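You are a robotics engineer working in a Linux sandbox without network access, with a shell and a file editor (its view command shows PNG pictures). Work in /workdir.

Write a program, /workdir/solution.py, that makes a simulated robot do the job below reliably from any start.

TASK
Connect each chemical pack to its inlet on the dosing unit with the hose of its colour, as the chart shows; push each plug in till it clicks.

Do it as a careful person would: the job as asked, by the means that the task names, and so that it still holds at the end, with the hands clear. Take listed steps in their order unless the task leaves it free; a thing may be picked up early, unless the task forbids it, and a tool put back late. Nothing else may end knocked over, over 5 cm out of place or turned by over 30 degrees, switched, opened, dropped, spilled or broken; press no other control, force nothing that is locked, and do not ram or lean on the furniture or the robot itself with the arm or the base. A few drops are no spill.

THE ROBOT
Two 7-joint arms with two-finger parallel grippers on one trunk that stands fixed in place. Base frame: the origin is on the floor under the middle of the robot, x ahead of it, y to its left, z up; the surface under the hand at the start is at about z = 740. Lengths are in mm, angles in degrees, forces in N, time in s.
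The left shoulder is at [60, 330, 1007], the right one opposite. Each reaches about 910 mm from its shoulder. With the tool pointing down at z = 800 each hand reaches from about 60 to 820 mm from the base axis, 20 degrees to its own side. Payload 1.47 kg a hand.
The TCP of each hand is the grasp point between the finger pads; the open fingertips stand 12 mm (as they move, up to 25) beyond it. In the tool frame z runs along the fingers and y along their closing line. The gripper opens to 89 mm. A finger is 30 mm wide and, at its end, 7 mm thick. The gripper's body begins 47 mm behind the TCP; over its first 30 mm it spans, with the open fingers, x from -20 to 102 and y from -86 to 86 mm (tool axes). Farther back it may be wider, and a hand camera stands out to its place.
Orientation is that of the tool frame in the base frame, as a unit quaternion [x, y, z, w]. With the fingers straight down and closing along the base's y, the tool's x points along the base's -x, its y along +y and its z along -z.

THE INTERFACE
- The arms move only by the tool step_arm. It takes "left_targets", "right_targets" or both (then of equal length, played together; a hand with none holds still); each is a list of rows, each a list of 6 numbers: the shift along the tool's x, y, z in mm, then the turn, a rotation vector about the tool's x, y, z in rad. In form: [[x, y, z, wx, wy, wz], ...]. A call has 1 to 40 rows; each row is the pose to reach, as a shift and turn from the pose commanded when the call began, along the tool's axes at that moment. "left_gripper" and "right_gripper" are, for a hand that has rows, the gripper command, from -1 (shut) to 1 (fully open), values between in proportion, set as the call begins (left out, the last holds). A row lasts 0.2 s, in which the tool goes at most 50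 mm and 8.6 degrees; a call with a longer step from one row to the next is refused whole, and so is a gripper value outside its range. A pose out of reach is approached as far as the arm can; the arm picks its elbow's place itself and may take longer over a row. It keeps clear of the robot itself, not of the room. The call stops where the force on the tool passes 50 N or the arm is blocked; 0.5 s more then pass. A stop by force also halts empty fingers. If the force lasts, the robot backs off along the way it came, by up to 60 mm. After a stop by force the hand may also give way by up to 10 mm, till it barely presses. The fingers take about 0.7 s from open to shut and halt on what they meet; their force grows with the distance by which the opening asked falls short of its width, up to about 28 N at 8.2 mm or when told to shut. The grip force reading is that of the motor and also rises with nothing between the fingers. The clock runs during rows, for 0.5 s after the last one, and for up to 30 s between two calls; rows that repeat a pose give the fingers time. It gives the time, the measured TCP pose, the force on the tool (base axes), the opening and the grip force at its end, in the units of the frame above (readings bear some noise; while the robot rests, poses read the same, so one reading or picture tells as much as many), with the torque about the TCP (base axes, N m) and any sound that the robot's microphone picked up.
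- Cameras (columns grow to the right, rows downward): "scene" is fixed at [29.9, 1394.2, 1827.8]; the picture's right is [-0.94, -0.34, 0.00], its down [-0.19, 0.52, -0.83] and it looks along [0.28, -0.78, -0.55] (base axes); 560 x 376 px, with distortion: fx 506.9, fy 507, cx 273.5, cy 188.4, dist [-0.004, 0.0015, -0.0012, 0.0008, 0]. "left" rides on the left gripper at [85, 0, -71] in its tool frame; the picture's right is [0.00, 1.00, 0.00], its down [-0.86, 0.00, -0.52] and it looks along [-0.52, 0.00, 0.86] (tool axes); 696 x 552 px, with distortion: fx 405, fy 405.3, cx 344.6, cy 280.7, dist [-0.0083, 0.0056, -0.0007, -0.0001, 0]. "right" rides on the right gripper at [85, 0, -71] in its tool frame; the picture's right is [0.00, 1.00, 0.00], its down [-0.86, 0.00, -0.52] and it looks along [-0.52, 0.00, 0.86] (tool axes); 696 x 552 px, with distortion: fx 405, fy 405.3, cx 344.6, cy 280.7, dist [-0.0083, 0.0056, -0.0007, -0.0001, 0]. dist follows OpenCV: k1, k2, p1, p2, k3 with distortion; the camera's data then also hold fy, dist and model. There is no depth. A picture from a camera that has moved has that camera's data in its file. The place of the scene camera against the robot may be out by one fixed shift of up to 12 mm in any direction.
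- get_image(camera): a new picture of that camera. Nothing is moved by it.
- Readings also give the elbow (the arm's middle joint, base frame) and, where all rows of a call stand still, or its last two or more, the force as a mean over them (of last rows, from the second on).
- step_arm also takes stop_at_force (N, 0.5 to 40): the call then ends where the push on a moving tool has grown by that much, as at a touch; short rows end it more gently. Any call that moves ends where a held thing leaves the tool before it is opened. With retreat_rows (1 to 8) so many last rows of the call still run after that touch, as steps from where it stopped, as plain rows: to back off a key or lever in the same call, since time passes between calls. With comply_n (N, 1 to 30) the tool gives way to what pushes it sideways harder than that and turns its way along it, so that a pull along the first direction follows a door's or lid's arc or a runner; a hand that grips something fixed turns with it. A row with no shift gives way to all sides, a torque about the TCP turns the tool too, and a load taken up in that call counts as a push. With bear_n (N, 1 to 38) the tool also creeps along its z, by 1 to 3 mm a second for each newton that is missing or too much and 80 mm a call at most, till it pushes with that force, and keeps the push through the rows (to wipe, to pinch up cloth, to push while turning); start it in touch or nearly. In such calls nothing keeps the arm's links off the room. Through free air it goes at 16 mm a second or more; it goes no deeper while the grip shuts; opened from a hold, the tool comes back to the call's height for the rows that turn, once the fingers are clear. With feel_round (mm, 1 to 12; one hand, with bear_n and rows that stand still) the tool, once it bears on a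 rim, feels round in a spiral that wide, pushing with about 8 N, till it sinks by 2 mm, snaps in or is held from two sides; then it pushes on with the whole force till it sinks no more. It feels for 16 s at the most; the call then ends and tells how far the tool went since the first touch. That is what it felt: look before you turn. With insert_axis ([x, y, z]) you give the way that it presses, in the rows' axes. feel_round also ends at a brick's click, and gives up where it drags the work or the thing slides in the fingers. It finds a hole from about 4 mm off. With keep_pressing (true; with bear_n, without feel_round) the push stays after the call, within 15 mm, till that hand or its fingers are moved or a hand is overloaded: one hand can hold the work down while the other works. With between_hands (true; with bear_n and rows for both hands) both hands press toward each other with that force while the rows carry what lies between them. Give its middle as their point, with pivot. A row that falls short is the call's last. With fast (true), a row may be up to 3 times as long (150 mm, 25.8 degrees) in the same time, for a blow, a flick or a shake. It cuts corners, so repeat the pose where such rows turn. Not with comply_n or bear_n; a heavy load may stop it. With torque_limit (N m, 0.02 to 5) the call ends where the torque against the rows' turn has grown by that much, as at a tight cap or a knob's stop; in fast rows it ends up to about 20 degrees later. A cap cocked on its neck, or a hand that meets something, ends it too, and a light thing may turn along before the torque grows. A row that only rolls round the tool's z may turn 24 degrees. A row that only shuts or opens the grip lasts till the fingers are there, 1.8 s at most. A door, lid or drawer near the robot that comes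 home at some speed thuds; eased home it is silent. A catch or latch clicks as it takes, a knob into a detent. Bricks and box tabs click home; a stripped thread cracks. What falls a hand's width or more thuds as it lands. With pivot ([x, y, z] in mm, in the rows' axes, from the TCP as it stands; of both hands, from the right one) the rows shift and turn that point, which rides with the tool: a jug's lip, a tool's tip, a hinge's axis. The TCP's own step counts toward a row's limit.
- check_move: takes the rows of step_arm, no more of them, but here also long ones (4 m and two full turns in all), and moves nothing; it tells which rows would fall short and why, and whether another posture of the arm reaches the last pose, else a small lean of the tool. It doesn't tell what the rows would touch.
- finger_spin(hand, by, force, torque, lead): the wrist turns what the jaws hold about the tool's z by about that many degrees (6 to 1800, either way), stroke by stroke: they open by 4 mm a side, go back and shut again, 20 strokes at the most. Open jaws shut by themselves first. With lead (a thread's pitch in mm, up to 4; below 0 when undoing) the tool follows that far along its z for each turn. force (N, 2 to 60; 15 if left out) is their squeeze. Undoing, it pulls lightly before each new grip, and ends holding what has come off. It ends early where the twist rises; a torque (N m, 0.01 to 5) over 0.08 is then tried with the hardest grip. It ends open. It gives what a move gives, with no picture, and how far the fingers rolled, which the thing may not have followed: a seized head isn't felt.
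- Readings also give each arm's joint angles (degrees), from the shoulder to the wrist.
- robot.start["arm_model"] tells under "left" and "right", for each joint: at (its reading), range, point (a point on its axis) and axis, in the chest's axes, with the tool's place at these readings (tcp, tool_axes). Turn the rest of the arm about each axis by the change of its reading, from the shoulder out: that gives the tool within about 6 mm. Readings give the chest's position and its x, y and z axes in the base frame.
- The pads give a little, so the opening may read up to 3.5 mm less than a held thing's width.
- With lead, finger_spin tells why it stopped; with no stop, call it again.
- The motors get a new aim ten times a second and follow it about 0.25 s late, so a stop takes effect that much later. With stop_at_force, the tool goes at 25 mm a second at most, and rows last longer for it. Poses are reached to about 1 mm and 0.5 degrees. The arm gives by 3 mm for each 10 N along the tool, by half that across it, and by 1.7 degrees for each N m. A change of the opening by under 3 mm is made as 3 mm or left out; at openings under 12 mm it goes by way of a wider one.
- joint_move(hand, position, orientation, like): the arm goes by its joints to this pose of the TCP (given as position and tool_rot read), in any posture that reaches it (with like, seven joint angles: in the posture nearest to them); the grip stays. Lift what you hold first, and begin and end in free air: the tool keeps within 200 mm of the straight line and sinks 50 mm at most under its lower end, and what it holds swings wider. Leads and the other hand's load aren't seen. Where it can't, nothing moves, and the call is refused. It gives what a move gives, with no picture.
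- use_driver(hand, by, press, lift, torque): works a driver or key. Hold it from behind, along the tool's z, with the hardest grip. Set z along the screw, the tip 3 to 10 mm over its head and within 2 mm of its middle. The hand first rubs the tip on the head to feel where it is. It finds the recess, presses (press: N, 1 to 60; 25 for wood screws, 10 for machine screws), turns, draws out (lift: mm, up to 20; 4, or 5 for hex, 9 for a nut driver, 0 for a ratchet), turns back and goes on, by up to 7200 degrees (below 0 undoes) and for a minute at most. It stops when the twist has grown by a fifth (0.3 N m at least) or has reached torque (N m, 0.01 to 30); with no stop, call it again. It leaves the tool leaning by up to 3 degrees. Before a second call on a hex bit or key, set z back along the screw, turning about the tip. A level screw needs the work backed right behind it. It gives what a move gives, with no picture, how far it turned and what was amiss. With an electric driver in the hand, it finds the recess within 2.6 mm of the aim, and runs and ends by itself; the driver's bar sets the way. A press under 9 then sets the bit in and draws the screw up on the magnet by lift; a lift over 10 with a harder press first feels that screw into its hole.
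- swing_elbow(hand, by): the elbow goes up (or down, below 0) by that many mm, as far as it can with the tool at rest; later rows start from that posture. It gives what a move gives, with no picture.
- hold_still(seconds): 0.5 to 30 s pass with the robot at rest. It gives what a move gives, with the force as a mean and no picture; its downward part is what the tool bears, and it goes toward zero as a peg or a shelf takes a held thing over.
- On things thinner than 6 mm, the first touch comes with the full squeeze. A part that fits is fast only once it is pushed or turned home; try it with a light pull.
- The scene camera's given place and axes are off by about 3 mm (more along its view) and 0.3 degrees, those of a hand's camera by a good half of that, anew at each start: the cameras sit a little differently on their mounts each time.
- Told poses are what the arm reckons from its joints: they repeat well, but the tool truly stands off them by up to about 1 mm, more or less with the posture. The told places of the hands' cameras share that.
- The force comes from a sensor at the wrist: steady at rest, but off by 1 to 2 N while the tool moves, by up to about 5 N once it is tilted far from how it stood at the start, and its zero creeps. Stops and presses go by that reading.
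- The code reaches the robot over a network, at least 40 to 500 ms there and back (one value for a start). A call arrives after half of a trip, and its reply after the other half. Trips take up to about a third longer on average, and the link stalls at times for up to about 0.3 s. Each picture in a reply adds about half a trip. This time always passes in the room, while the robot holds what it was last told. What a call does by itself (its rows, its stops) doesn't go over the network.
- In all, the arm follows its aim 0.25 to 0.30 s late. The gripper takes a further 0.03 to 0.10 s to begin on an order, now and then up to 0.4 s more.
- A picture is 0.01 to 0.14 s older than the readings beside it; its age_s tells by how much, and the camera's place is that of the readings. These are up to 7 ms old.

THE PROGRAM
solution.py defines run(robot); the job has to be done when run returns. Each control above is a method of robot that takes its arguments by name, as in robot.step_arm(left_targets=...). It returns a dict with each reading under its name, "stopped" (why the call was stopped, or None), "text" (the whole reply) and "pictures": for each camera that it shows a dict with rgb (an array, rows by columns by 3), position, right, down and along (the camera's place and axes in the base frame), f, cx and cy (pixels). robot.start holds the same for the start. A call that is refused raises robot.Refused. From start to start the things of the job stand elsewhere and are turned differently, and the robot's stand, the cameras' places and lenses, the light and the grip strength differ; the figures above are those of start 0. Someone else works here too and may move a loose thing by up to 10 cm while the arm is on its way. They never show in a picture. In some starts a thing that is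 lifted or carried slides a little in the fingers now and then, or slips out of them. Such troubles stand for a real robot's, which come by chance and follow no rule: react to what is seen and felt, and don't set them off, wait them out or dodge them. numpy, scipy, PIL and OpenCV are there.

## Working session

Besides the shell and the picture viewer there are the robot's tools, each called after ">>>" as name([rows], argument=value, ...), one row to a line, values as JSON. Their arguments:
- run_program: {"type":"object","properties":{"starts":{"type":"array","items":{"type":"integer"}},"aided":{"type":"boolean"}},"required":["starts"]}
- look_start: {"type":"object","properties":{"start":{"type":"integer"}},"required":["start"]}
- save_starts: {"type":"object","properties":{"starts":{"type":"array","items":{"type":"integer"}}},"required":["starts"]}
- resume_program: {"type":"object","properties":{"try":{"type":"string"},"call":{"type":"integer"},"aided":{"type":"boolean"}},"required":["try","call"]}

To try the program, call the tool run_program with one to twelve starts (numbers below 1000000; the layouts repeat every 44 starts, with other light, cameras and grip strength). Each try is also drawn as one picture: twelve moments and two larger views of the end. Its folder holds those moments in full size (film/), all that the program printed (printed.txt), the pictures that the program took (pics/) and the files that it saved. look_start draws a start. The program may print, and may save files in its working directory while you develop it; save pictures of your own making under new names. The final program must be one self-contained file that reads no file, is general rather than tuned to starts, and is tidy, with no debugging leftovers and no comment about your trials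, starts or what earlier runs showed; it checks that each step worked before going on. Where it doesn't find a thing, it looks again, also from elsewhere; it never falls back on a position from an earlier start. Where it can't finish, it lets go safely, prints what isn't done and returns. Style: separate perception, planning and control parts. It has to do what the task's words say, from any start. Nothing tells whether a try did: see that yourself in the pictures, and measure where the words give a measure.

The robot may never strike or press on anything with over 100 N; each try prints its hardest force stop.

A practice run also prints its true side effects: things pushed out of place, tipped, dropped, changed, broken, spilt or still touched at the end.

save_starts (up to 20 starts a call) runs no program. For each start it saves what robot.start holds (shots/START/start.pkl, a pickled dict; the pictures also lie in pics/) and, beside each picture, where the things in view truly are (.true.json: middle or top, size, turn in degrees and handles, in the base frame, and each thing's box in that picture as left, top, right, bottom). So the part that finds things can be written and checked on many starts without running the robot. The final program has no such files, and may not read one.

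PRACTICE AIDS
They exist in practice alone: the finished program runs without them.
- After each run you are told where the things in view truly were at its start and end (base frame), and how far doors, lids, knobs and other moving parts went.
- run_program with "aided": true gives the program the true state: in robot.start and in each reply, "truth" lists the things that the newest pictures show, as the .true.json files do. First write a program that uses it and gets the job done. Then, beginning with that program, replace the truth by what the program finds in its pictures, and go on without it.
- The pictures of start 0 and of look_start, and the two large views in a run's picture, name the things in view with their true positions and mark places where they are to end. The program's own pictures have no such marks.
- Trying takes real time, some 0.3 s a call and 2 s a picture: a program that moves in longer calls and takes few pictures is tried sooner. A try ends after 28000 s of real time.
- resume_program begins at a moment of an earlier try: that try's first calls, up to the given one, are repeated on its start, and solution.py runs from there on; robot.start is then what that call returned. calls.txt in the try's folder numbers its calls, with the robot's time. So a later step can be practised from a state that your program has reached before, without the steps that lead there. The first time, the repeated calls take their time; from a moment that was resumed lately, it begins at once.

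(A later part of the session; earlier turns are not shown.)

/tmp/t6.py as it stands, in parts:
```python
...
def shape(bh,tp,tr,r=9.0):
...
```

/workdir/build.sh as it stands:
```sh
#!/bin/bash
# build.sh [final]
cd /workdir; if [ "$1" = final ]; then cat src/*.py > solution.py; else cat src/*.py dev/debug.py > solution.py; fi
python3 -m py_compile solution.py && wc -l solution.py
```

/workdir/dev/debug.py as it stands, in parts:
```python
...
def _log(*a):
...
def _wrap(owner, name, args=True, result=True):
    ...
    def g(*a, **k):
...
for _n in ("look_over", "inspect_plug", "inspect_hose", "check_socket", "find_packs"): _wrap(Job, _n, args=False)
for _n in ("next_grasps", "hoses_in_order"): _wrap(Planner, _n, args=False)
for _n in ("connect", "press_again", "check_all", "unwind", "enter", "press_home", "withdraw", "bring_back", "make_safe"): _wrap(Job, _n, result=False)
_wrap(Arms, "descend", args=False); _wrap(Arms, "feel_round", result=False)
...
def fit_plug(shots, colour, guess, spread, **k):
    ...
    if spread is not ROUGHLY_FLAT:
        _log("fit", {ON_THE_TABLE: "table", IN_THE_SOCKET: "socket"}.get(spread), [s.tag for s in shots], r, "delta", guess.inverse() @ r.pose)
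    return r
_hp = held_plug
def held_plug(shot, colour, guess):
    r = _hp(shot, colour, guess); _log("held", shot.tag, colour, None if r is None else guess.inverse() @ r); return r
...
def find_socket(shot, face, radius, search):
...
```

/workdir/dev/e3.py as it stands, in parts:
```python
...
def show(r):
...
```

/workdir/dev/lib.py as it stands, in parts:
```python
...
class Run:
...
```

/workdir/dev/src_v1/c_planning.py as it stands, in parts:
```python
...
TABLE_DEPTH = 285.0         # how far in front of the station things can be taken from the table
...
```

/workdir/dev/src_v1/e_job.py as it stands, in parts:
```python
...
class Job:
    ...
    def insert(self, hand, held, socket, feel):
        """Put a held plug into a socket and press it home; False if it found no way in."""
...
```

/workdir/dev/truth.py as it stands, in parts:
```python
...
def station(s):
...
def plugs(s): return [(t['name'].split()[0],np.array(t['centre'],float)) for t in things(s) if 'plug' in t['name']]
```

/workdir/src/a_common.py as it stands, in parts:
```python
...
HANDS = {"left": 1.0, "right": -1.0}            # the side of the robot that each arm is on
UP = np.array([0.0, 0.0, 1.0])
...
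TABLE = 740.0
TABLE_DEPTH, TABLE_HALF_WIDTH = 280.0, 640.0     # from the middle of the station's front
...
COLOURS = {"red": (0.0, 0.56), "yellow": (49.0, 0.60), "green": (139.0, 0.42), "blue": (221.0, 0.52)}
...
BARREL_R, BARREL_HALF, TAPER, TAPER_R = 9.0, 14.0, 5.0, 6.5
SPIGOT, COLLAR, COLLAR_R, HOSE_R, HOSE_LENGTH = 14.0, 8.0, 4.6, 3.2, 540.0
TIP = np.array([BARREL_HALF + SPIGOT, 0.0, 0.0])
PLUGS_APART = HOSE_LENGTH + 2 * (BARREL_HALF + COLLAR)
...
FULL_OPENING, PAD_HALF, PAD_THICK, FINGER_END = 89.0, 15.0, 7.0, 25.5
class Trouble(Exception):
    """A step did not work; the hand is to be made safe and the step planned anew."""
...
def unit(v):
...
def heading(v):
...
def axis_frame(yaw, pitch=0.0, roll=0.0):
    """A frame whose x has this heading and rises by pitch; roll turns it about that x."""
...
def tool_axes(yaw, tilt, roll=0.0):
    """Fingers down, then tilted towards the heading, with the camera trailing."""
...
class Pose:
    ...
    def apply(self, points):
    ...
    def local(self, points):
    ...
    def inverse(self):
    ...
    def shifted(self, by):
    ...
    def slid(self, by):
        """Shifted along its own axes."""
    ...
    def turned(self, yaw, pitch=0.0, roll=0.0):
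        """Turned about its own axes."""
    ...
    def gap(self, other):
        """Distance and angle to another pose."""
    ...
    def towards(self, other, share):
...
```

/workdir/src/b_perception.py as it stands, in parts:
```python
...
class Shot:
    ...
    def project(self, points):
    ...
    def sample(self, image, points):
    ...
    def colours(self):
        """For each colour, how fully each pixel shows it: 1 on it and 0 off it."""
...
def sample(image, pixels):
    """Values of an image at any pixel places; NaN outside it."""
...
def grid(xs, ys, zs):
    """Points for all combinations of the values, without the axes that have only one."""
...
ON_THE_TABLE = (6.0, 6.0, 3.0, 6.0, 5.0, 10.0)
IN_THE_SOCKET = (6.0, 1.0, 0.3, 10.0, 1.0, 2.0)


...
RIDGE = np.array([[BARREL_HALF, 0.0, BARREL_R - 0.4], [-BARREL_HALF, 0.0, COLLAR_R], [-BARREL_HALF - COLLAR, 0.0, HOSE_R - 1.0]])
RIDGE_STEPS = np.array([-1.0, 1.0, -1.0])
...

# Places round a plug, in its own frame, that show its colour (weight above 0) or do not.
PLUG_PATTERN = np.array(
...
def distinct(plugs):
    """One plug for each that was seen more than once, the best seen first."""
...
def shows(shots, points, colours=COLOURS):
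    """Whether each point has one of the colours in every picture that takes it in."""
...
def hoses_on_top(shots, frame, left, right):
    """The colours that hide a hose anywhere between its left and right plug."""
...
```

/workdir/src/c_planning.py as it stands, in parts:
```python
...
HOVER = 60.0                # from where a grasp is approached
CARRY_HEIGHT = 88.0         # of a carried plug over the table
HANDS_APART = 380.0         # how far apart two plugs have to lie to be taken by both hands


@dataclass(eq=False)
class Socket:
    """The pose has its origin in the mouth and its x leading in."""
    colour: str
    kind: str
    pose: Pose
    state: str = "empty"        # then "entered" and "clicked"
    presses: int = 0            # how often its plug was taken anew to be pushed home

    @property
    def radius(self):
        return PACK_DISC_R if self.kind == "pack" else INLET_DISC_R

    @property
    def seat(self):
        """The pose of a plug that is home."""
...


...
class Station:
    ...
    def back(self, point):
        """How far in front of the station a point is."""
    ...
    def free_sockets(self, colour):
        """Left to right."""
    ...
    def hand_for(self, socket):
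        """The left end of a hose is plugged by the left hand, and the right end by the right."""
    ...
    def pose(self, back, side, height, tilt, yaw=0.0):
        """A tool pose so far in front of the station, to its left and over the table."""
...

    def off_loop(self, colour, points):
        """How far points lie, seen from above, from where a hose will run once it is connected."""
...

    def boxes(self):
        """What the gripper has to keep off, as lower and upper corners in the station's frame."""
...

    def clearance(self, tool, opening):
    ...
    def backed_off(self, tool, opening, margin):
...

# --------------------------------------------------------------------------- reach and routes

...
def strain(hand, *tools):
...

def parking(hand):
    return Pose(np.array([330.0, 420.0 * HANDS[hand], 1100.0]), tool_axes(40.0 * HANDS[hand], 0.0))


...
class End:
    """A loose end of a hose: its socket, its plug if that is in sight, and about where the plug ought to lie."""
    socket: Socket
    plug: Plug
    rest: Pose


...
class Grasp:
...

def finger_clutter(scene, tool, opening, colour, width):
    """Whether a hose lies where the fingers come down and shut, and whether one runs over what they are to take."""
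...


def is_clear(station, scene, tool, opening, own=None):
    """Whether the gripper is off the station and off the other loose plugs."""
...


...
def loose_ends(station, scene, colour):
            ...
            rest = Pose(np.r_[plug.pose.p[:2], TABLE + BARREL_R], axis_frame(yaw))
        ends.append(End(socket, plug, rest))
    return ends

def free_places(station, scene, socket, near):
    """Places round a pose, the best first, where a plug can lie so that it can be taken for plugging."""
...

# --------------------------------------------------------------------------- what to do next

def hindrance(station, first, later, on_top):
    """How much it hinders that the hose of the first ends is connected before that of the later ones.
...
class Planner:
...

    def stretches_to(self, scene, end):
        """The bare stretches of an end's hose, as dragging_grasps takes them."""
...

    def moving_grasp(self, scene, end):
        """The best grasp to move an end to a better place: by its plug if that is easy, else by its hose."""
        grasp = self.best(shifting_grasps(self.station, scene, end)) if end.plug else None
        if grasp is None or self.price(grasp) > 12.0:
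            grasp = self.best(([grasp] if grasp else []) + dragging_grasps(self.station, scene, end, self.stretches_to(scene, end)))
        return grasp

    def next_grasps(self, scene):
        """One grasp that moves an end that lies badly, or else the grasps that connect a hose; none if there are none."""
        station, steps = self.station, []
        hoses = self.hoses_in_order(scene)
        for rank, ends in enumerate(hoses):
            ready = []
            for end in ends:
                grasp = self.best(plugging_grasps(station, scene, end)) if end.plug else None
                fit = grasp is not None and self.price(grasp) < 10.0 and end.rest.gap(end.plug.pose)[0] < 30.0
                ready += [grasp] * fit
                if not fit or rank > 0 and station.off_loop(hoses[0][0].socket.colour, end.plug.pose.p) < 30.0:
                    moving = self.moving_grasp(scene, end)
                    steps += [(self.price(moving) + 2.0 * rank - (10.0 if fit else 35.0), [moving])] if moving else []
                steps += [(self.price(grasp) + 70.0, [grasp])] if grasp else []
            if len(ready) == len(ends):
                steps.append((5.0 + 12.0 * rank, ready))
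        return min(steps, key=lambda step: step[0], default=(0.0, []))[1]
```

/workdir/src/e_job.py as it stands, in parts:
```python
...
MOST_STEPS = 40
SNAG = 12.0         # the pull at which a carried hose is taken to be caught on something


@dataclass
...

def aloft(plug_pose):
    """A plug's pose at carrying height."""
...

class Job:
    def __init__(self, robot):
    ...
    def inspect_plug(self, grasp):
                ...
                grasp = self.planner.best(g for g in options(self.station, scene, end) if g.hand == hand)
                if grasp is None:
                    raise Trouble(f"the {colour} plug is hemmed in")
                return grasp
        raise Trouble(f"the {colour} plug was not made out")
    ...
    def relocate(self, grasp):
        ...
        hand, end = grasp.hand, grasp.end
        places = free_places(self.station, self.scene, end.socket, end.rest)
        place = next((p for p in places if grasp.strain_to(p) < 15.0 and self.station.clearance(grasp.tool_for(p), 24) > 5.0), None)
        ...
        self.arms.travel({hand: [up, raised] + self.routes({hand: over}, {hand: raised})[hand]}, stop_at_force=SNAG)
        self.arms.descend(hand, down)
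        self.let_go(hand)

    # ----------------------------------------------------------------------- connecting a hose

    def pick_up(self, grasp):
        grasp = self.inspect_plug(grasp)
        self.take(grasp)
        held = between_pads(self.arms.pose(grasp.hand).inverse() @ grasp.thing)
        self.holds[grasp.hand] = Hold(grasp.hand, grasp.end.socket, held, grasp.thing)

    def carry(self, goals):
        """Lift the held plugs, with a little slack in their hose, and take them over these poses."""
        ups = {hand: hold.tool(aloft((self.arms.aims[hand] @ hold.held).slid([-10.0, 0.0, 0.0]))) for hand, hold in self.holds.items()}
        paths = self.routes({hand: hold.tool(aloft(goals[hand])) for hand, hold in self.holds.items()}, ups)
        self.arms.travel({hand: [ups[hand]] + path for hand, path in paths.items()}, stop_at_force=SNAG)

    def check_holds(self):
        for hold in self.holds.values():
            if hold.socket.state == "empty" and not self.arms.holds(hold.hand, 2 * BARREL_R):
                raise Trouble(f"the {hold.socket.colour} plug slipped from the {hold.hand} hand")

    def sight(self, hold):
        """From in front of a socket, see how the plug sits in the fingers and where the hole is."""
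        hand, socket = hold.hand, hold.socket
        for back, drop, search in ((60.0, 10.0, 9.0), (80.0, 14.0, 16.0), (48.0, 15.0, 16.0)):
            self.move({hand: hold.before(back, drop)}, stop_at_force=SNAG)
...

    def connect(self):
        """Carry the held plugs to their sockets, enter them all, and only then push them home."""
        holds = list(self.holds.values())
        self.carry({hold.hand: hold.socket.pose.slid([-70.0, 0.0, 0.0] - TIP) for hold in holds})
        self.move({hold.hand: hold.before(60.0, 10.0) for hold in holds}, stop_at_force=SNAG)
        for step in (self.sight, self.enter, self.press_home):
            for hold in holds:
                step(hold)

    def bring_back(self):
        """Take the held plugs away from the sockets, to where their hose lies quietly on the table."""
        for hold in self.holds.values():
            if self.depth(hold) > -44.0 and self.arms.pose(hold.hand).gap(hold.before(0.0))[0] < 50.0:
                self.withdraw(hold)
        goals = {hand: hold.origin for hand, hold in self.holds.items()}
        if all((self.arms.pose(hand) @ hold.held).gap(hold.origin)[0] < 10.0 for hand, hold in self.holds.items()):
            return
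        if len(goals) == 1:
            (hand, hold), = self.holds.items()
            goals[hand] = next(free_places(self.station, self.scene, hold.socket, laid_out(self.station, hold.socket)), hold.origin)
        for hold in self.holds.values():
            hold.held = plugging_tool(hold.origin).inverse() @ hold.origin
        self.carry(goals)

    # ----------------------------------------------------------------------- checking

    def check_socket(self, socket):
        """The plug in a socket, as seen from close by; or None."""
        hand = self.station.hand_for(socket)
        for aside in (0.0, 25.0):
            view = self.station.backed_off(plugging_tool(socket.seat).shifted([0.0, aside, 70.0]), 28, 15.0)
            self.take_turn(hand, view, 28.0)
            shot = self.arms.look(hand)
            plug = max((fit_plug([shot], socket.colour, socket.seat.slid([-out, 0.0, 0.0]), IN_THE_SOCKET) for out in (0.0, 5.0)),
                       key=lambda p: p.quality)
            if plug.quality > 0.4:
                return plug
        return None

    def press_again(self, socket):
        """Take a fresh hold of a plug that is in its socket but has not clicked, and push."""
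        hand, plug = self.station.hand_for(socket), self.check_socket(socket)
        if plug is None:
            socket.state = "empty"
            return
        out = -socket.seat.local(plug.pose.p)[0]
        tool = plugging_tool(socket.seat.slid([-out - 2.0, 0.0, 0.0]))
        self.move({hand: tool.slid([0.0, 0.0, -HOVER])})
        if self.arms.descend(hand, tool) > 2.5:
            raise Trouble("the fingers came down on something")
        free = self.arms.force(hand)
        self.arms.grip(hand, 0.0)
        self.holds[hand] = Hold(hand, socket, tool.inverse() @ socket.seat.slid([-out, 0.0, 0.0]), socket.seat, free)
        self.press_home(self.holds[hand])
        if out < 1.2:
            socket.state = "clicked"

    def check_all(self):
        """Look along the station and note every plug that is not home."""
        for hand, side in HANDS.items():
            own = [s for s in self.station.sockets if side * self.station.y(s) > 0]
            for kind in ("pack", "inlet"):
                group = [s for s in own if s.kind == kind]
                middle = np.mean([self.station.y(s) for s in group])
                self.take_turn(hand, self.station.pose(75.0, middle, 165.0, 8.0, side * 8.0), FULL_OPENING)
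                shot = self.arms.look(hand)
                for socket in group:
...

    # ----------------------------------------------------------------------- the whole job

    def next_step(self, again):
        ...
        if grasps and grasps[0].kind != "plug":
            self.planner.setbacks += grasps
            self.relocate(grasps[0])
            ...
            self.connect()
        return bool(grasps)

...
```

```bash
cd /workdir; cat > dev/t2.py <<'EOF'
import sys
sys.path.insert(0,'/workdir/dev')
from truth import station,plugs
for s in range(30):
    if station(s) is None: continue
    F,c=station(s); P=plugs(s)
    print('%2d'%s,int(F),'%4d'%c,' | '.join(k+' '+' '.join('%3d,%4d%s'%(F-p[0],p[1]-c,'' if abs(p[2]-749)<2 else '^%d'%(p[2]-749)) for p in sorted([p for n,p in P if n[0]==k],key=lambda p:-p[1])) for k in 'bryg'))
EOF
python3 dev/t2.py
```

```text
 1 560  -40 b 128, 389 249,-179 | r 235, 186 143,-389 | y 104, 419  32,-160 | g  34, 344  86,-236
 2 560   60 b 255, 257 239,-329 | r 175, 249 181,-337 | y  54, 423 131,-158 | g  37, 315  89,-268
 3 510   10 b 239, 340 248,-246 | r 190, 250 243,-333 | y 127, 331  35,-246 | g  36, 234 151,-339
 5 510   10 b 254, 328 218,-257 | r  98, 214 144,-364 | y 135, 297 335,-202^-53 | g  70, 365  90,-221
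 6 510   60 b 212, 291 240,-295 | r 181, 189 130,-395 | y 107, 324  22,-255 | g  61, 233 115,-346
 8 510   10 b 209, 355 249,-230 | r  51, 187 167,-366 | y 152, 412  30,-161 | g 169, 254  47,-318
 9 560   60 b 191, 426 232,-158 | r  66, 188 115,-396 | y 139, 291 221,-289 | g  51, 368  43,-218
10 560  -40 b 158, 400 241,-181 | r  28, 240 156,-332 | y 105, 381 158,-203 | g  70, 314  34,-269
11 510   10 b 169, 386 211,-198 | r 141, 202 183,-382 | y 157, 294 152,-292 | g  61, 327  97,-257
12 510   10 b 236, 356 206,-229 | r 180, 347  64,-226 | y  80, 448  58,-138 | g 270, 187  81,-355
13 510  -40 b 249, 229 185,-353 | r  27, 174 118,-404 | y  33, 420 114,-158 | g 109, 275  58,-303
14 510   10 b 227, 201 222,-385 | r 137, 271 172,-312 | y 175, 345 147,-240 | g  86, 373  44,-211
15 610   10 b 220, 335 223,-251 | r  60, 142 130,-440 | y 111, 283 163,-299 | g 168, 213  53,-362
16 510   10 b 254, 238 231,-348 | r 210, 179 108,-399 | y  65, 219  70,-367 | g 117, 390  87,-195
17 510   10 b 143, 435 269,-134 | r 238, 239 146,-336 | y 128, 298 230,-277 | g  77, 274  32,-311
18 560  -40 b 124, 406 259,-163 | r 206, 153 137,-429 | y  19, 434 142,-136 | g 127, 304  76,-271
19 510   10 b 241, 303 223,-283 | r 201, 228 147,-355 | y  51, 395  61,-191 | g 108, 236 110,-350
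20 510   10 b 226, 375 212,-211 | r  85, 374  47,-208 | y  30, 333 124,-239 | g 177, 244  82,-333
21 510  -90 b 237, 319 248,-267 | r 158, 309  50,-263 | y  68, 424  38,-156 | g  22, 157  14,-428
22 560   10 b 137, 393 215,-188 | r 180, 155 117,-428 | y  97, 280 113,-306 | g  56, 336  71,-250
23 510   10 b 239, 250 157,-330 | r  30, 140  98,-435 | y 125, 264 113,-322 | g 103, 388  30,-189
24 560  -40 b 175, 333 229,-250 | r 163, 246 155,-340 | y 131, 340 109,-245 | g  78, 359 206,-202
25 510   10 b 230, 343 221,-243 | r 216, 222 184,-363 | y 102, 406 124,-179 | g  92, 313  27,-269
27 510   10 b 228, 214 209,-371 | r 164, 173  91,-408 | y  27, 395  49,-191 | g  71, 271  91,-315
28 510   10 b 234, 392 209,-193 | r  37, 134^7  40,-450 | y  53, 423 260,-102 | g  49, 206 167,-350
29 510  -40 b 258, 366 256,-220 | r  25, 174 126,-401 | y 143, 213 172,-372 | g  80, 265  39,-318
```

```bash
cd /workdir; cp -r src dev/src_v2; cat > dev/edit1.py <<'EOF'
import re
def sub(path, old, new, count=1):
    s=open(path).read()
    assert s.count(old)>=1, (path, old[:60])
    open(path,'w').write(s.replace(old,new,count))
def between(path, start, end, new):
    s=open(path).read()
    i=s.index(start); j=s.index(end,i) if end else len(s)
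    open(path,'w').write(s[:i]+new+s[j:])
B,C,E='src/b_perception.py','src/c_planning.py','src/e_job.py'

# ---- perception
sub(B,'IN_THE_SOCKET = (6.0, 1.0, 0.3, 10.0, 1.0, 2.0)\n','')
between(B,'def held_plug(','# Places round a plug','''def ridge_steps(shot, colour, pose, points, across):
    """How sharply the colour changes at ridge points of a plug, in the way that it should there."""
    def strength(offset):
        return np.mean([shot.sample(shot.colours[colour], pose.apply(points + offset * across + [0.0, y, 0.0]))
                        for y in (-1.5, -0.5, 0.5, 1.5)], axis=0)

    return RIDGE_STEPS * np.nan_to_num(sum(strength(d) - strength(-d) for d in (0.25, 0.7))) / 2


def upward_in(shot, pose):
    """The direction, in a plug's frame, that runs towards its front in a picture taken from behind it."""
    upward = np.cross([0.0, 1.0, 0.0], unit(pose.local(shot.camera.p) * [1, 0, 1]))
    return upward * np.sign(upward[2])


def held_plug(shot, colour, guess):
    """The pose of a plug between the pads, where it can only have slid and pitched; or None."""
    upward = upward_in(shot, guess)
    shifts, pitches = np.arange(-10.0, 10.1, 0.2), np.arange(-20.0, 20.1, 0.5)
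    points = np.array([RIDGE @ axis_frame(0.0, pitch).T for pitch in pitches]) + shifts[:, None, None, None] * upward
    steps = ridge_steps(shot, colour, guess, points, upward)
    scores = steps.sum(-1) + steps.min(-1) - 0.002 * shifts[:, None] ** 2 - 0.0005 * pitches ** 2
    i, j = np.unravel_index(np.argmax(scores), scores.shape)
    if steps[i, j].min() < 0.05 or steps[i, j].sum() < 0.6:
        return None
    return guess.slid(shifts[i] * upward).turned(0.0, pitches[j])


def plug_standoff(shot, colour, seat):
    """How far the plug in a socket stands out of its seat, going by its white collar; None if no plug shows."""
    outs = np.arange(-6.0, 12.1, 0.25)
    steps = ridge_steps(shot, colour, seat, RIDGE - outs[:, None, None] * [1, 0, 0], upward_in(shot, seat))[:, 1:]
    best = np.argmax(steps.sum(-1) + steps.min(-1))
    return float(outs[best]) if steps[best].min() > 0.05 and steps[best].sum() > 0.25 else None


''')
between(B,'@dataclass\nclass Scene:',None,'''@dataclass
class Scene:
    """The loose plugs, and the pictures of the table in which they were found."""
    plugs: list
    shots: list

    def covered(self, points, colour):
        """Whether each point has the colour in the picture that was taken from nearest to it."""
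        values = np.array([shot.sample(shot.colours[colour], points) for shot in self.shots])
        distances = np.array([np.linalg.norm(points - shot.camera.p, axis=-1) for shot in self.shots])
        nearest = np.where(np.isnan(values), np.inf, distances).argmin(0)
        return np.take_along_axis(values, nearest[None], 0)[0] > 0.45
''')

# ---- planning
sub(C,'''CARRY_HEIGHT = 88.0         # of a carried plug over the table
''','''CARRY_HEIGHT = 88.0         # over the table, of a plug that comes up to its socket
''')
sub(C,'''    presses: int = 0            # how often its plug was taken anew to be pushed home
''','''    misses: int = 0             # how often its plug could not be picked up where it now lies
    presses: int = 0            # how often its plug was taken anew to be pushed home
''')
between(C,'    def off_loop(','    def boxes(','''    def in_loop(self, colour, point):
        """How far a point lies, seen from above, inside the loop that a connected hose makes; below 0 outside."""
        a, b = (self.y(s) for s in self.sockets if s.colour == colour)
        radius = abs(a - b) / 2
        legs = 2 * BARREL_HALF + COLLAR + (HOSE_LENGTH - np.pi * radius) / 2
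        x, y, _ = self.frame.local(point)
        return float(radius - np.hypot(max(-x - legs, 0.0), y - (a + b) / 2))

    def on_hose(self, colour, points):
        """Points at the height that a hose has there: it lies on the table, or sags down to it from its sockets."""
        hanging = 0.0 if self.free_sockets(colour) else np.interp(-self.frame.local(points)[..., 0], [70.0, 230.0], [46.0, 0.0])
        return points + (TABLE + HOSE_R + hanging - points[..., 2])[..., None] * UP

''')
between(C,'def parking(','# ---------','''def carry_stops(station, start, goal, slack):
    """The poses by which a plug is carried: up till its hose is clear of the loose ones, then out round the loops."""
    lifted = start.slid([-slack, 0.0, 0.0])
    yaws = [heading(station.frame.R.T @ pose.R[:, 0]) for pose in (start, goal)]
    near, far = (goal, start) if abs(yaws[0]) > abs(yaws[1]) else (start, goal)
    side = station.frame.local(far.towards(near, 0.3).p)[1]
    outside = station.frame @ Pose(np.array([-215.0, side, 190.0]), axis_frame(0.62 * max(yaws, key=abs)))
    return [Pose(np.r_[lifted.p[:2], TABLE + 130.0], start.R), outside, Pose(np.r_[goal.p[:2], TABLE + CARRY_HEIGHT], goal.R)]


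def parking(hand):
    return Pose(np.array([330.0, 420.0 * HANDS[hand], 1100.0]), tool_axes(40.0 * HANDS[hand], 0.0))


''')
sub(C,'''    """A loose end of a hose: its socket, its plug if that is in sight, and about where the plug ought to lie."""
    socket: Socket
    plug: Plug
    rest: Pose
''','''    """A loose end of a hose: its socket, the hose's loose plugs if they are in sight, and about where its own ought to lie."""
    socket: Socket
    plug: Plug
    mate: Plug
    rest: Pose
''')
between(C,'def finger_clutter(','def is_clear(','''def finger_clutter(station, scene, tool, opening, colour, width):
    """Whether a hose is where the fingers come down and shut, and whether one runs over what they are to take."""
    xs, ys = np.arange(-PAD_HALF, PAD_HALF + 1, 2.0), np.arange(width / 2 + 1.5, opening / 2 + PAD_THICK + 1.0, 1.5)
    soles = grid(xs, np.r_[ys, -ys], [FINGER_END]).reshape(-1, 3)
    beside, soles = np.abs(soles[:, 1]) > width / 2 + 5.0, tool.apply(soles)
    in_the_way = np.zeros(len(soles), bool)
    for name in COLOURS:
        points = station.on_hose(name, soles)
        in_the_way |= shows(scene.shots, points, [name]) & (soles[:, 2] < points[:, 2] + HOSE_R) & (beside | (name != colour))
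    between = tool.apply(grid(xs, np.arange(-width / 2, width / 2, 2.0), [FINGER_END]).reshape(-1, 3))
    between[:, 2] = TABLE + width
    return in_the_way.sum() > 2, shows(scene.shots, between, [name for name in COLOURS if name != colour]).sum() > 4


''')
sub(C,'finger_clutter(scene, tool','finger_clutter(station, scene, tool',9)
sub(C,'ends.append(End(socket, plug, rest))','ends.append(End(socket, plug, mate, rest))')
between(C,'def free_places(','# --------------------------------------------------------------------------- what to do next','''def distance_from(station, scene, colours):
    """A function that tells how far points are, seen from above, from the hoses of these colours."""
    xs, ys = np.arange(-TABLE_DEPTH, 0.0, 2.0), np.arange(-TABLE_HALF_WIDTH, TABLE_HALF_WIDTH, 2.0)
    table = station.frame.apply(grid(xs, ys, [0.0]))
    taken = np.zeros(table.shape[:2], bool)
    for colour in colours:
        taken |= scene.covered(station.on_hose(colour, table), colour)
    distances = 2.0 * ndimage.distance_transform_edt(~taken) if taken.any() else np.full(taken.shape, 99.0)
    return lambda points: np.nan_to_num(sample(distances, (station.frame.local(points)[..., 1::-1] - [ys[0], xs[0]]) / 2.0))


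def free_places(station, scene, end, spoilt, grasp=None):
    """Places where an end's plug can lie to be taken for plugging, the best first.

    They are away from other hoses and from the spoilt spots; the grasp need not cross a hose to
    get there, and the hose's other plug, which slides along, does not end up under one.
    """
    colour, hand, near = end.socket.colour, station.hand_for(end.socket), end.rest
    ys = station.frame.local(near.p)[1] + np.arange(-160.0, 161.0, 8.0)
    places = grid(np.arange(55.0 - TABLE_DEPTH, -70.0, 8.0), ys[np.abs(ys) < TABLE_HALF_WIDTH - 60.0], [BARREL_R])
    places = station.frame.apply(places.reshape(-1, 3))
    if station.mate(end.socket).state != "empty":
        places = places[np.linalg.norm(places - station.mate(end.socket).pose.p, axis=1) < 0.85 * PLUGS_APART]
    others = [name for name in COLOURS if name != colour]
    above = [name for name in others if not station.free_sockets(name) or name in lying_on(station, scene, end)]
    from_any, from_above = distance_from(station, scene, others), distance_from(station, scene, above)

    def crowding(middles, along):
        room = from_any(middles[:, None] + np.outer([-18.0, 0.0, 18.0], along)).min(1)
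        return (np.maximum(34.0 - room, 0.0) / 4.0) ** 2

    costs = np.linalg.norm(places - near.p, axis=1) / 20.0
    for spot in spoilt:
        costs += 10.0 * (np.linalg.norm(places - spot, axis=1) < 32.0)
    if end.plug and end.mate:
        chord = unit(end.plug.pose.p - end.mate.pose.p)
        slides = np.linalg.norm(places - end.mate.pose.p, axis=1) - end.plug.pose.gap(end.mate.pose)[0]
        costs += np.abs(slides) / 40.0 + np.minimum(crowding(end.mate.pose.p + np.outer(slides, chord), chord), 5.0)
    if grasp:
        ways = np.linspace(grasp.thing.p, places - grasp.beyond * near.R[:, 0], 30)
        costs += 3.0 * (from_any(ways).min(0) < 4.0) + 12.0 * (from_above(ways).min(0) < 6.0)
    options = []
    for change in (0.0, -15.0, 15.0, -30.0):
        axes = axis_frame(heading(near.R[:, 0]) + HANDS[hand] * change)
        options += [(cost, Pose(place, axes)) for cost, place in zip(costs + abs(change) / 8.0 + crowding(places, axes[:, 0]), places)]
    for _, place in sorted(options, key=lambda option: option[0]):
        tool = plugging_tool(place)
        if strain(hand, tool) < 3.0 and station.clearance(tool, 2 * BARREL_R + 6.0) > 16.0:
            yield place


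''')
between(C,'def hindrance(','    def stretches_to(','''def lying_on(station, scene, end):
    """The colours of the hoses that lie on an end's hose."""
    if not (end.plug and end.mate):
        return set()
    return hoses_on_top(scene.shots, station.frame, *sorted((end.plug, end.mate), key=station.y, reverse=True))


def hindrance(station, first, later, on_top):
    """How much it hinders that the hose of the first ends is connected before that of the later ones.

    The first one throws off what lies on it and may brush what lies farther out; its loop
    covers the later one's plugs or is caught by them, and their hose has to get round it.
    """
    backs = [np.mean([station.back((end.plug.pose if end.plug else end.rest).p) for end in ends]) for ends in (first, later)]
    cost = max(backs[1] - backs[0], 0.0) / 20.0 + 100.0 * (later[0].socket.colour in on_top) + 30.0 * (len(later) < len(first))
    colour, legs = first[0].socket.colour, [station.y(first[0].socket), station.y(station.mate(first[0].socket))]
    for end in (end for end in later if end.plug):
        inside = station.in_loop(colour, end.plug.pose.p)
        cost += 4.0 * (abs(inside) < 25.0) + 3.0 * (inside > 0.0 > station.in_loop(colour, end.socket.seat.p))
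        there, mate = station.y(end.socket), station.y(station.mate(end.socket))
        side = np.sign(there - mate)
        detours = [abs(leg - there) + abs(leg - mate) for leg in legs if side * there < side * leg < side * station.y(end.plug)]
        cost += max([0.0] + [detour - 0.85 * PLUGS_APART for detour in detours]) / 60.0
    return cost


def costs_of_going_first(station, scene, hoses):
    """For each hose, by its loose ends, the hindrance of the best order that begins with it."""
    on_top = [lying_on(station, scene, ends[0]) for ends in hoses]
    pairs = [[hindrance(station, first, later, top) for later in hoses] for first, top in zip(hoses, on_top)]
    orders = {order: sum(pairs[i][j] for i, j in itertools.combinations(order, 2)) for order in itertools.permutations(range(len(hoses)))}
    return [min(cost for order, cost in orders.items() if order[0] == i) for i in range(len(hoses))]


def is_astray(station, end):
    """Whether an end has to be moved whatever else is done."""
    if end.plug is None or end.rest.gap(end.plug.pose)[0] > 30.0:
        return True
    tool = plugging_tool(end.plug.pose)
    return strain(station.hand_for(end.socket), tool) > 10.0 or station.clearance(tool, 2 * BARREL_R + 6.0) < 4.0


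class Planner:
    """Chooses the grasps of the next step, and does not repeat moves that did not help."""

    def __init__(self, station):
        self.station = station
        self.moves = []

    def price(self, grasp):
        if grasp.kind == "plug":
            return grasp.cost + 40.0 * max(grasp.end.socket.misses - 1, 0)
        like = [g for g in self.moves if g.kind == grasp.kind and g.end.socket is grasp.end.socket and g.thing.gap(grasp.thing)[0] < 20.0]
        return grasp.cost + 8.0 + sum(6.0 + 4.0 * (g.tool.gap(grasp.tool)[1] < 5.0) for g in like)

    def best(self, grasps):
        return min((grasp for grasp in grasps if grasp and np.isfinite(grasp.cost)), key=self.price, default=None)

    def places(self, scene, end, grasp=None):
        """Where to lay an end's plug: not where it was taken away from before."""
        spoilt = [g.end.plug.pose.p for g in self.moves + [grasp] if g and g.end.plug and g.end.socket is end.socket]
        return free_places(self.station, scene, end, spoilt, grasp)

''')
between(C,'    def moving_grasp(',None,'''    def moving_grasp(self, scene, end):
        """The best grasp to move an end to a better place: by its plug if that is easy, else by its hose."""
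        grasp = self.best(shifting_grasps(self.station, scene, end)) if end.plug else None
        if grasp is None or self.price(grasp) > 20.0:
            grasp = self.best([grasp] + dragging_grasps(self.station, scene, end, self.stretches_to(scene, end)))
        return grasp

    def grasp_for(self, scene, end):
        """The grasp that plugs an end, or the one that moves it if it lies badly for that; or None."""
        grasp = None if is_astray(self.station, end) else self.best(plugging_grasps(self.station, scene, end))
        return grasp if grasp and self.price(grasp) < 12.0 else self.best([grasp, self.moving_grasp(scene, end)])

    def next_grasps(self, scene):
        """One grasp that moves an end, or else the grasps that connect a hose; none if there are none.

        Ends that are astray come first, as connected hoses would make them harder to get at.
        """
        station, steps = self.station, []
        hoses = [ends for colour in COLOURS if (ends := loose_ends(station, scene, colour))]
        options = [[self.grasp_for(scene, end) for end in ends] for ends in hoses]
        urgent = self.best(grasp for grasps in options for grasp in grasps if grasp and is_astray(station, grasp.end))
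        if urgent and self.price(urgent) < 45.0:
            return [urgent]
        for grasps, cost in zip(options, costs_of_going_first(station, scene, hoses)):
            found = [grasp for grasp in grasps if grasp]
            moves = [grasp for grasp in found if grasp.kind != "plug"]
            cost += sum(map(self.price, found)) / 2 + 70.0 * (len(found) < len(grasps))
            steps += [(cost, [self.best(moves)] if moves else found)] if found else []
        return min(steps, key=lambda step: step[0], default=(0.0, []))[1]
''')

# ---- job
between(E,'def aloft(','class Job:','')
sub(E,'''                if grasp is None:
                    raise Trouble(f"the {colour} plug is hemmed in")''','''                if grasp is None:
                    end.socket.misses += 1
                    raise Trouble(f"the {colour} plug is hemmed in")''')
sub(E,'places = free_places(self.station, self.scene, end.socket, end.rest)','places = self.planner.places(self.scene, end, grasp)')
sub(E,'''        self.arms.descend(hand, down)
        self.let_go(hand)
''','''        self.arms.descend(hand, down)
        self.let_go(hand)
        end.socket.misses = 0
''')
between(E,'    def pick_up(','    def check_holds(','''    def pick_up(self, grasp):
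        try:
            grasp = self.inspect_plug(grasp)
            self.take(grasp)
        except Trouble:
            grasp.end.socket.misses += 1
            raise
        held = between_pads(self.arms.pose(grasp.hand).inverse() @ grasp.thing)
        self.holds[grasp.hand] = Hold(grasp.hand, grasp.end.socket, held, grasp.thing)

    def carry(self, goals):
        """Take the held plugs over these poses, with a little slack in their hose."""
        stops = {hand: [hold.tool(pose) for pose in carry_stops(self.station, self.arms.aims[hand] @ hold.held, goals[hand], 24.0 / len(goals))]
                 for hand, hold in self.holds.items()}
        paths = {hand: poses[:1] for hand, poses in stops.items()}
        for k in (1, 2):
            legs = self.routes({hand: poses[k] for hand, poses in stops.items()}, {hand: poses[k - 1] for hand, poses in stops.items()})
            paths = {hand: path + legs[hand] for hand, path in paths.items()}
        self.arms.travel(paths, stop_at_force=SNAG)

''')
between(E,'    def connect(','    def bring_back(','''    def connect(self):
        """Carry the held plugs to their sockets, enter them all, and only then push them home.

        If one slips from its hand the other is still plugged, so that the hose cannot fall off the table.
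        """
        try:
            holds = list(self.holds.values())
            self.carry({hold.hand: hold.socket.pose.slid([-70.0, 0.0, 0.0] - TIP) for hold in holds})
            self.move({hold.hand: hold.before(60.0, 10.0) for hold in holds}, stop_at_force=SNAG)
            for step in (self.sight, self.enter, self.press_home):
                for hold in holds:
                    step(hold)
        except Trouble:
            kept = [hold for hold in self.holds.values() if self.arms.holds(hold.hand, 2 * BARREL_R)]
            if len(kept) != 1 or len(self.holds) != 2:
                raise
            self.connect_alone(kept[0])

    def connect_alone(self, hold):
        """Go on with one plug after the other was lost."""
        idle = next(hand for hand in HANDS if hand != hold.hand)
        print(f"The {hold.socket.colour} plug slipped from the {idle} hand.")
        self.let_go(idle)
        self.rise(idle)
        self.move({idle: parking(idle)})
        if hold.socket.state == "empty":
            if self.arms.pose(hold.hand).gap(hold.before(0.0))[0] < 30.0:
                self.withdraw(hold)
            self.sight(hold)
            self.enter(hold)
        self.press_home(hold)

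''')
between(E,'        goals = {hand: hold.origin for','        for hold in self.holds.values():\n            hold.held','''        if all((self.arms.pose(hand) @ hold.held).gap(hold.origin)[0] < 10.0 for hand, hold in self.holds.items()):
            return
        goals = {hand: hold.origin.slid([-12.0, 0.0, 0.0]) for hand, hold in self.holds.items()}
        if len(goals) == 1:
            (hand, hold), = self.holds.items()
            end = End(hold.socket, None, None, laid_out(self.station, hold.socket))
            goals[hand] = next(self.planner.places(self.scene, end), hold.origin)
''')
between(E,'    def check_socket(','    # ----------------------------------------------------------------------- the whole job','''    def check_socket(self, socket):
        """How far the plug in a socket stands out, seen from close by; None if it does not show.

        A socket is noted as empty only where its hole is seen.
        """
        hand = self.station.hand_for(socket)
        for aside, up in ((0.0, 70.0), (25.0, 60.0), (-25.0, 45.0)):
            self.take_turn(hand, self.station.backed_off(plugging_tool(socket.seat).shifted([0.0, aside, up]), 28, 15.0), 28.0)
            shot = self.arms.look(hand)
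            out = plug_standoff(shot, socket.colour, socket.seat)
            if out is not None:
                return out
            if find_socket(shot, socket.pose, socket.radius, 6.0) is not None:
                socket.state = "empty"
                break
        return None

    def press_again(self, socket):
        """Take a fresh hold of a plug that is in its socket but has not clicked, and push."""
        hand, out = self.station.hand_for(socket), self.check_socket(socket)
        if out is None:
            return
        tool = plugging_tool(socket.seat.slid([-max(out, 0.0) - 2.0, 0.0, 0.0]))
        self.move({hand: tool.slid([0.0, 0.0, -HOVER])})
        if self.arms.descend(hand, tool) > 2.5:
            raise Trouble("the fingers came down on something")
        free = self.arms.force(hand)
        self.arms.grip(hand, 0.0)
        self.holds[hand] = Hold(hand, socket, tool.inverse() @ socket.seat.slid([-out, 0.0, 0.0]), socket.seat, free)
        self.press_home(self.holds[hand])

    def check_all(self):
        """Look along the station and note every plug that has come out again."""
        for hand, side in HANDS.items():
            own, doubtful = [s for s in self.station.sockets if side * self.station.y(s) > 0], []
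            for kind in ("pack", "inlet"):
                group = [s for s in own if s.kind == kind]
                middle = np.mean([self.station.y(s) for s in group])
                self.take_turn(hand, self.station.pose(75.0, middle, 165.0, 8.0, side * 8.0), FULL_OPENING)
                shot = self.arms.look(hand)
                doubtful += [s for s in group if (out := plug_standoff(shot, s.colour, s.seat)) is None or out > LOOSE]
            self.rise(hand)
            for socket in doubtful:
                if (self.check_socket(socket) or 0.0) > LOOSE:
                    socket.state = "entered"
                self.rise(*HANDS)

''')
sub(E,'''SNAG = 12.0         # the pull at which a carried hose is taken to be caught on something
''','''SNAG = 12.0         # the pull at which a carried hose is taken to be caught on something
LOOSE = 5.0         # a plug that stands out so far has come out of its catch
''')
between(E,'''            self.planner.setbacks += grasps''','''        return bool(grasps)''','''            self.planner.moves += grasps
            self.relocate(grasps[0])
        elif grasps:
            for grasp in grasps:
                self.pick_up(grasp)
            self.connect()
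''')
D='dev/debug.py'
sub(D,'for _n in ("next_grasps", "hoses_in_order"): _wrap(Planner, _n, args=False)','''_wrap(Planner, "next_grasps", args=False)
_cg = costs_of_going_first
def costs_of_going_first(station, scene, hoses):
    r = _cg(station, scene, hoses); _log("order", " ".join("%s%.0f[%s]" % (e[0].socket.colour[0], c, "".join(n[0] for n in lying_on(station, scene, e[0]))) for e, c in zip(hoses, r))); return r
_ps = plug_standoff
def plug_standoff(shot, colour, seat):
    r = _ps(shot, colour, seat); _log("standoff", shot.tag, colour, r); return r''')
sub(D,'{ON_THE_TABLE: "table", IN_THE_SOCKET: "socket"}.get(spread)','"table"')
sub(D,'("connect", "press_again"','("connect", "connect_alone", "press_again"')
EOF
python3 dev/edit1.py && head -12 dev/edit1.py > dev/ed.py && ./build.sh
cat > dev/t3.py <<'EOF'
exec(open('/workdir/dev/lib.py').read())
def restore(name,k):
    lines=open(f'/workdir/runs/{name}/states.txt').read().splitlines(); n,d=lines[k].split(' ',1); d=eval(d)
    P=lambda p: Pose(np.array(p[0]),np.array(p[1]))
    return int(n),Station(P(d['frame']),[Socket(c,kk,P(p),st) for c,kk,p,st in d['sockets']])
if __name__=='__main__':
  for name in ('010_start0','010_start2','010_start9'):
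    r=Run(name); n,st=restore(name,-1)
    ns=[int(l.split()[3].strip('()')) for l in r.lines('fit socket')]
    for n in sorted(set(ns))[:9]:
        sh=r.shot(n); out=[]
        for s in st.sockets:
            if abs(sh.camera.p[1]-s.pose.p[1])<90:
                o=plug_standoff(sh,s.colour,s.seat); out.append('%s%s %s hole=%s'%(s.colour[0],s.kind[0],o,find_socket(sh,s.pose,s.radius,6.0) is not None))
        print(name,n,' | '.join(out))
    for n in (8,9,11,12,16,18):
        try: sh=r.shot(n)
        except Exception as e: continue
        print('   empty',n,[plug_standoff(sh,s.colour,s.seat) for s in st.sockets if abs(sh.camera.p[1]-s.pose.p[1])<120])
EOF
python3 dev/t3.py 2>&1 | grep -v WARN
```

```text
1923 solution.py
010_start0 358 rp -2.75 hole=True | yp 2.0 hole=True
010_start0 360 ri -1.5 hole=True | yi -1.5 hole=True | gi -0.25 hole=True
010_start0 364 gp -0.5 hole=True | bp -0.75 hole=True
010_start0 366 ri 0.75 hole=True | yi 1.0 hole=True | bi 1.0 hole=True
010_start0 370 yp 2.0 hole=True
010_start0 388 yp 2.5 hole=True
010_start0 406 yp 2.0 hole=True
010_start0 423 gp -0.75 hole=True
   empty 8 [None, None]
   empty 9 [None, None]
   empty 11 [None, None]
   empty 12 [None, None]
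   empty 16 [None, None, None]
   empty 18 [None, None, None]
010_start2 472 rp -0.75 hole=True | yp -2.5 hole=True
010_start2 474 ri -0.25 hole=True | yi 0.0 hole=True | gi -0.25 hole=True
010_start2 478 gp -1.25 hole=True | bp -0.25 hole=True
010_start2 480 ri -0.75 hole=True | yi -1.5 hole=True | bi -0.25 hole=True
010_start2 483 gp -0.5 hole=True
010_start2 504 bp -0.5 hole=True
010_start2 525 rp -0.75 hole=True | yp -2.5 hole=True
010_start2 529 ri -0.75 hole=True | yi -0.5 hole=True | gi -1.0 hole=True
010_start2 533 gp -1.25 hole=True | bp -0.5 hole=True
   empty 8 [None, None]
   empty 9 [None, None]
   empty 11 [None, None]
   empty 12 [None, None]
   empty 16 [None, None, None]
   empty 18 [None, None, None]
010_start9 352 rp 0.0 hole=True | yp -3.25 hole=True
010_start9 354 ri 0.0 hole=True | yi -0.5 hole=True | gi -0.5 hole=True
010_start9 358 gp -0.75 hole=True | bp -1.25 hole=True
010_start9 360 ri 0.75 hole=True | yi 0.0 hole=True | bi 0.25 hole=True
010_start9 364 rp 0.5 hole=True
010_start9 386 rp -0.25 hole=True | yp -3.0 hole=True
010_start9 388 ri 0.0 hole=True | yi -0.5 hole=True | gi -0.5 hole=True
010_start9 392 gp -0.75 hole=True | bp -1.25 hole=True
010_start9 394 ri 0.75 hole=True | yi 0.25 hole=True | bi 0.5 hole=True
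   empty 8 [None, None]
   empty 9 [None, None]
   empty 11 [None, None]
   empty 12 [None, None]
   empty 16 [None, None, None]
   empty 18 [None, None, None]
```

```bash
cd /workdir; cat > dev/e2.py <<'EOF'
exec(open('/workdir/dev/ed.py').read())
B,C,E='src/b_perception.py','src/c_planning.py','src/e_job.py'
between(E,'    def check_socket(','    def press_again(','''    def check_socket(self, socket):
        """How far the plug in a socket stands out, seen from close by; None if it does not show.

        A socket is noted as empty only where it was in plain view.
        """
        hand, bare = self.station.hand_for(socket), 0
        for aside, up in ((0.0, 70.0), (25.0, 60.0), (-25.0, 45.0)):
            self.take_turn(hand, self.station.backed_off(plugging_tool(socket.seat).shifted([0.0, aside, up]), 28, 15.0), 28.0)
            shot = self.arms.look(hand)
            out = plug_standoff(shot, socket.colour, socket.seat)
            if out is not None:
                return out
            bare += find_socket(shot, socket.pose, socket.radius, 6.0) is not None
        if bare > 1:
            socket.state = "empty"
        return None

''')
EOF
cat dev/ed.py | tail -4; python3 dev/e2.py; cat >> dev/lib.py <<'EOF'
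def restore(name,k):
    lines=open(f'/workdir/runs/{name}/states.txt').read().splitlines(); n,d=lines[k].split(' ',1); d=eval(d)
    P=lambda p: Pose(np.array(p[0]),np.array(p[1]))
    return int(n),Station(P(d['frame']),[Socket(c,kk,P(p),st) for c,kk,p,st in d['sockets']])
def scene_at(r,name,n):
    """the look_over that ended with picture n"""
    ks=[k for k,l in enumerate(open(f'/workdir/runs/{name}/states.txt')) if int(l.split()[0])<n]
    _,st=restore(name,ks[-1]); job=Job.__new__(Job); job.station=st
    shots=[r.shot(n-1),r.shot(n)]; plugs=[]
    for plug in distinct([p for sh in shots for p in job.loose_plugs(sh,sh.camera.p)]):
        if sum(p.colour==plug.colour for p in plugs)<len(st.free_sockets(plug.colour)): plugs.append(plug)
    return st,Scene(plugs,shots)
def top_view(st,scene,k=1.0):
    xs,ys=np.arange(10,-340,-1/k),np.arange(640,-640,-1/k)
    pts=st.frame.apply(grid(xs,ys,[HOSE_R])); out=[]
    for sh in scene.shots:
        uv=sh.project(pts).astype(np.float32); out.append(cv2.remap(np.ascontiguousarray(sh.rgb[...,::-1]),uv[...,0],uv[...,1],cv2.INTER_LINEAR))
    im=np.where((ys>0)[None,:,None],out[0],out[-1]).copy()
    px=lambda p:(int((640-st.frame.local(p)[1])*k),int((10-st.frame.local(p)[0])*k))
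    return im,px
EOF
cat > dev/t4.py <<'EOF'
exec(open('/workdir/dev/lib.py').read())
ims=[]
for name,n in (('010_start0',24),('010_start2',24),('010_start2',194),('010_start2',251),('010_start6',24),('010_start6',58),('010_start9',24),('010_start9',229)):
    r=Run(name); st,sc=scene_at(r,name,n); pl=Planner(st); t=time.time(); gs=pl.next_grasps(sc); t1=time.time()-t
    im,px=top_view(st,sc)
    hoses=[e for c in COLOURS if (e:=loose_ends(st,sc,c))]
    txt=' '.join('%s%.0f[%s]'%(e[0].socket.colour[0],c,''.join(x[0] for x in lying_on(st,sc,e[0]))) for e,c in zip(hoses,costs_of_going_first(st,sc,hoses)))
    for ends in hoses:
        for e in ends:
            g=pl.grasp_for(sc,e)
            if g is None: txt+=' NONE'+e.socket.colour; continue
            if g.kind!='plug':
                p=next((p for p in pl.places(sc,e,g) if g.strain_to(p)<15 and st.clearance(g.tool_for(p),24)>5),None)
                cv2.circle(im,px(g.thing.p),12,(0,0,0),2)
                if p: cv2.arrowedLine(im,px(e.plug.pose.p),px(p.p),(255,0,255),2); cv2.line(im,px(p.apply([-25,0,0])),px(p.apply([25,0,0])),(0,0,0),2)
    for g in gs: cv2.circle(im,px(g.thing.p),20,(0,0,255),2)
    print(name,n,txt,[(g.kind,g.end.socket.colour,g.hand) for g in gs],'%.1f s, %.1f'%(t1,time.time()-t))
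    ims.append(cv2.resize(im,None,fx=.58,fy=.58,interpolation=cv2.INTER_AREA))
cv2.imwrite('/workdir/dev/m.png',np.vstack([np.hstack(ims[i:i+2]) for i in range(0,8,2)]))
EOF
python3 dev/t4.py
```

```text
    open(path,'w').write(s[:i]+new+s[j:])
B,C,E='src/b_perception.py','src/c_planning.py','src/e_job.py'

# ---- perception
010_start0 24 r20[] y116[r] g220[yr] b13[] [('shift', 'green', 'right')] 0.5 s, 1.7
010_start2 24 r14[] y26[] g28[] b11[] [('shift', 'yellow', 'left')] 0.1 s, 0.7
010_start2 194 y104[gr] g0[r] [('plug', 'green', 'left'), ('plug', 'green', 'right')] 0.1 s, 0.2
010_start2 251 y0[br] [('shift', 'yellow', 'right')] 0.1 s, 0.3
010_start6 24 r21[] y124[g] g26[] b18[] [('shift', 'green', 'left')] 0.3 s, 1.3
010_start6 58 r14[] y21[] g25[] b11[] [('drag', 'yellow', 'left')] 0.3 s, 0.9
010_start9 24 r25[] y20[] g34[] b14[] [('shift', 'green', 'left')] 0.1 s, 0.8
010_start9 229 r100[bg] g2[y] [('plug', 'green', 'left'), ('plug', 'green', 'right')] 0.1 s, 0.2
```

View /workdir/dev/m.png

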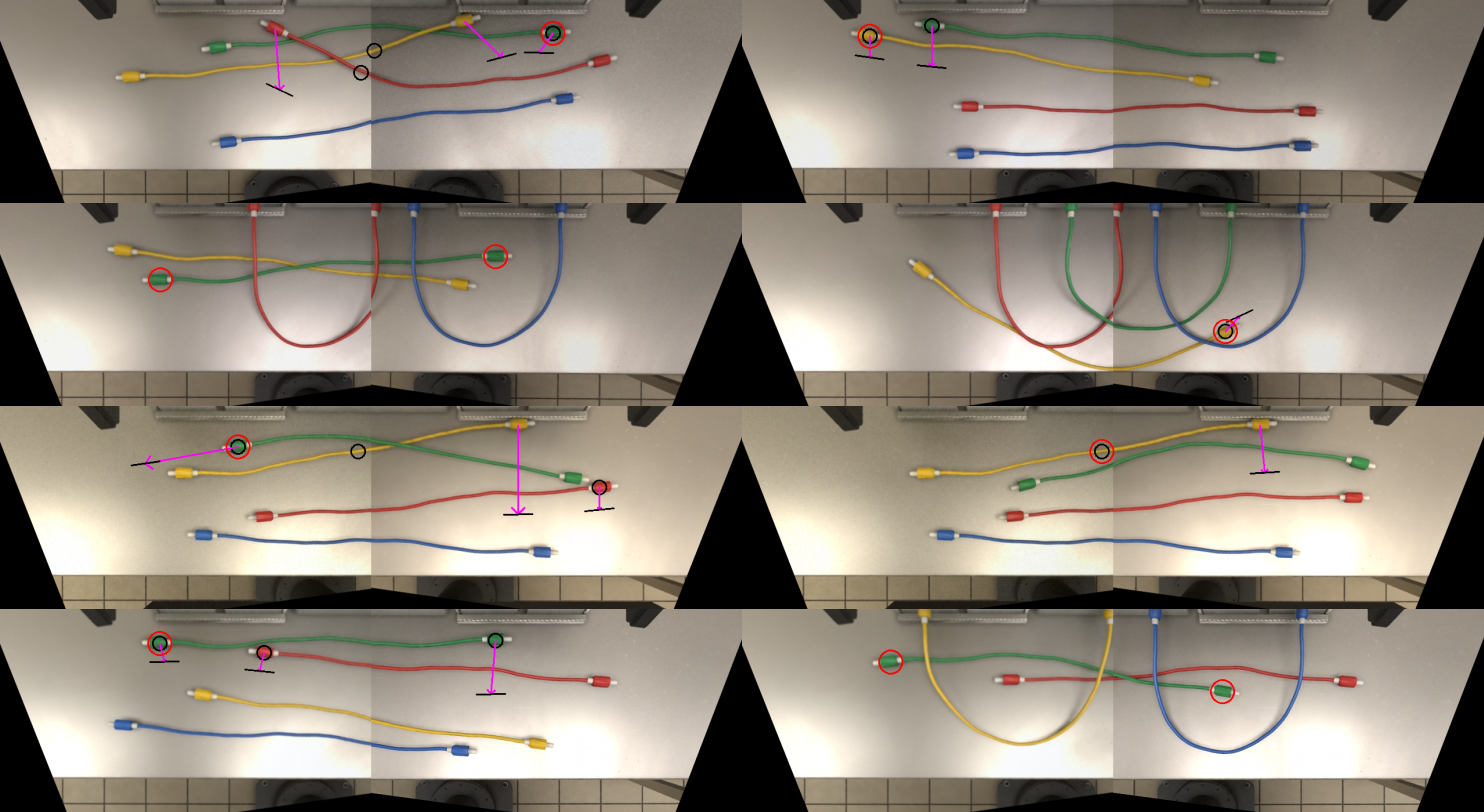

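```bash
cd /workdir; ./build.sh
```

```text
1923 solution.py
```

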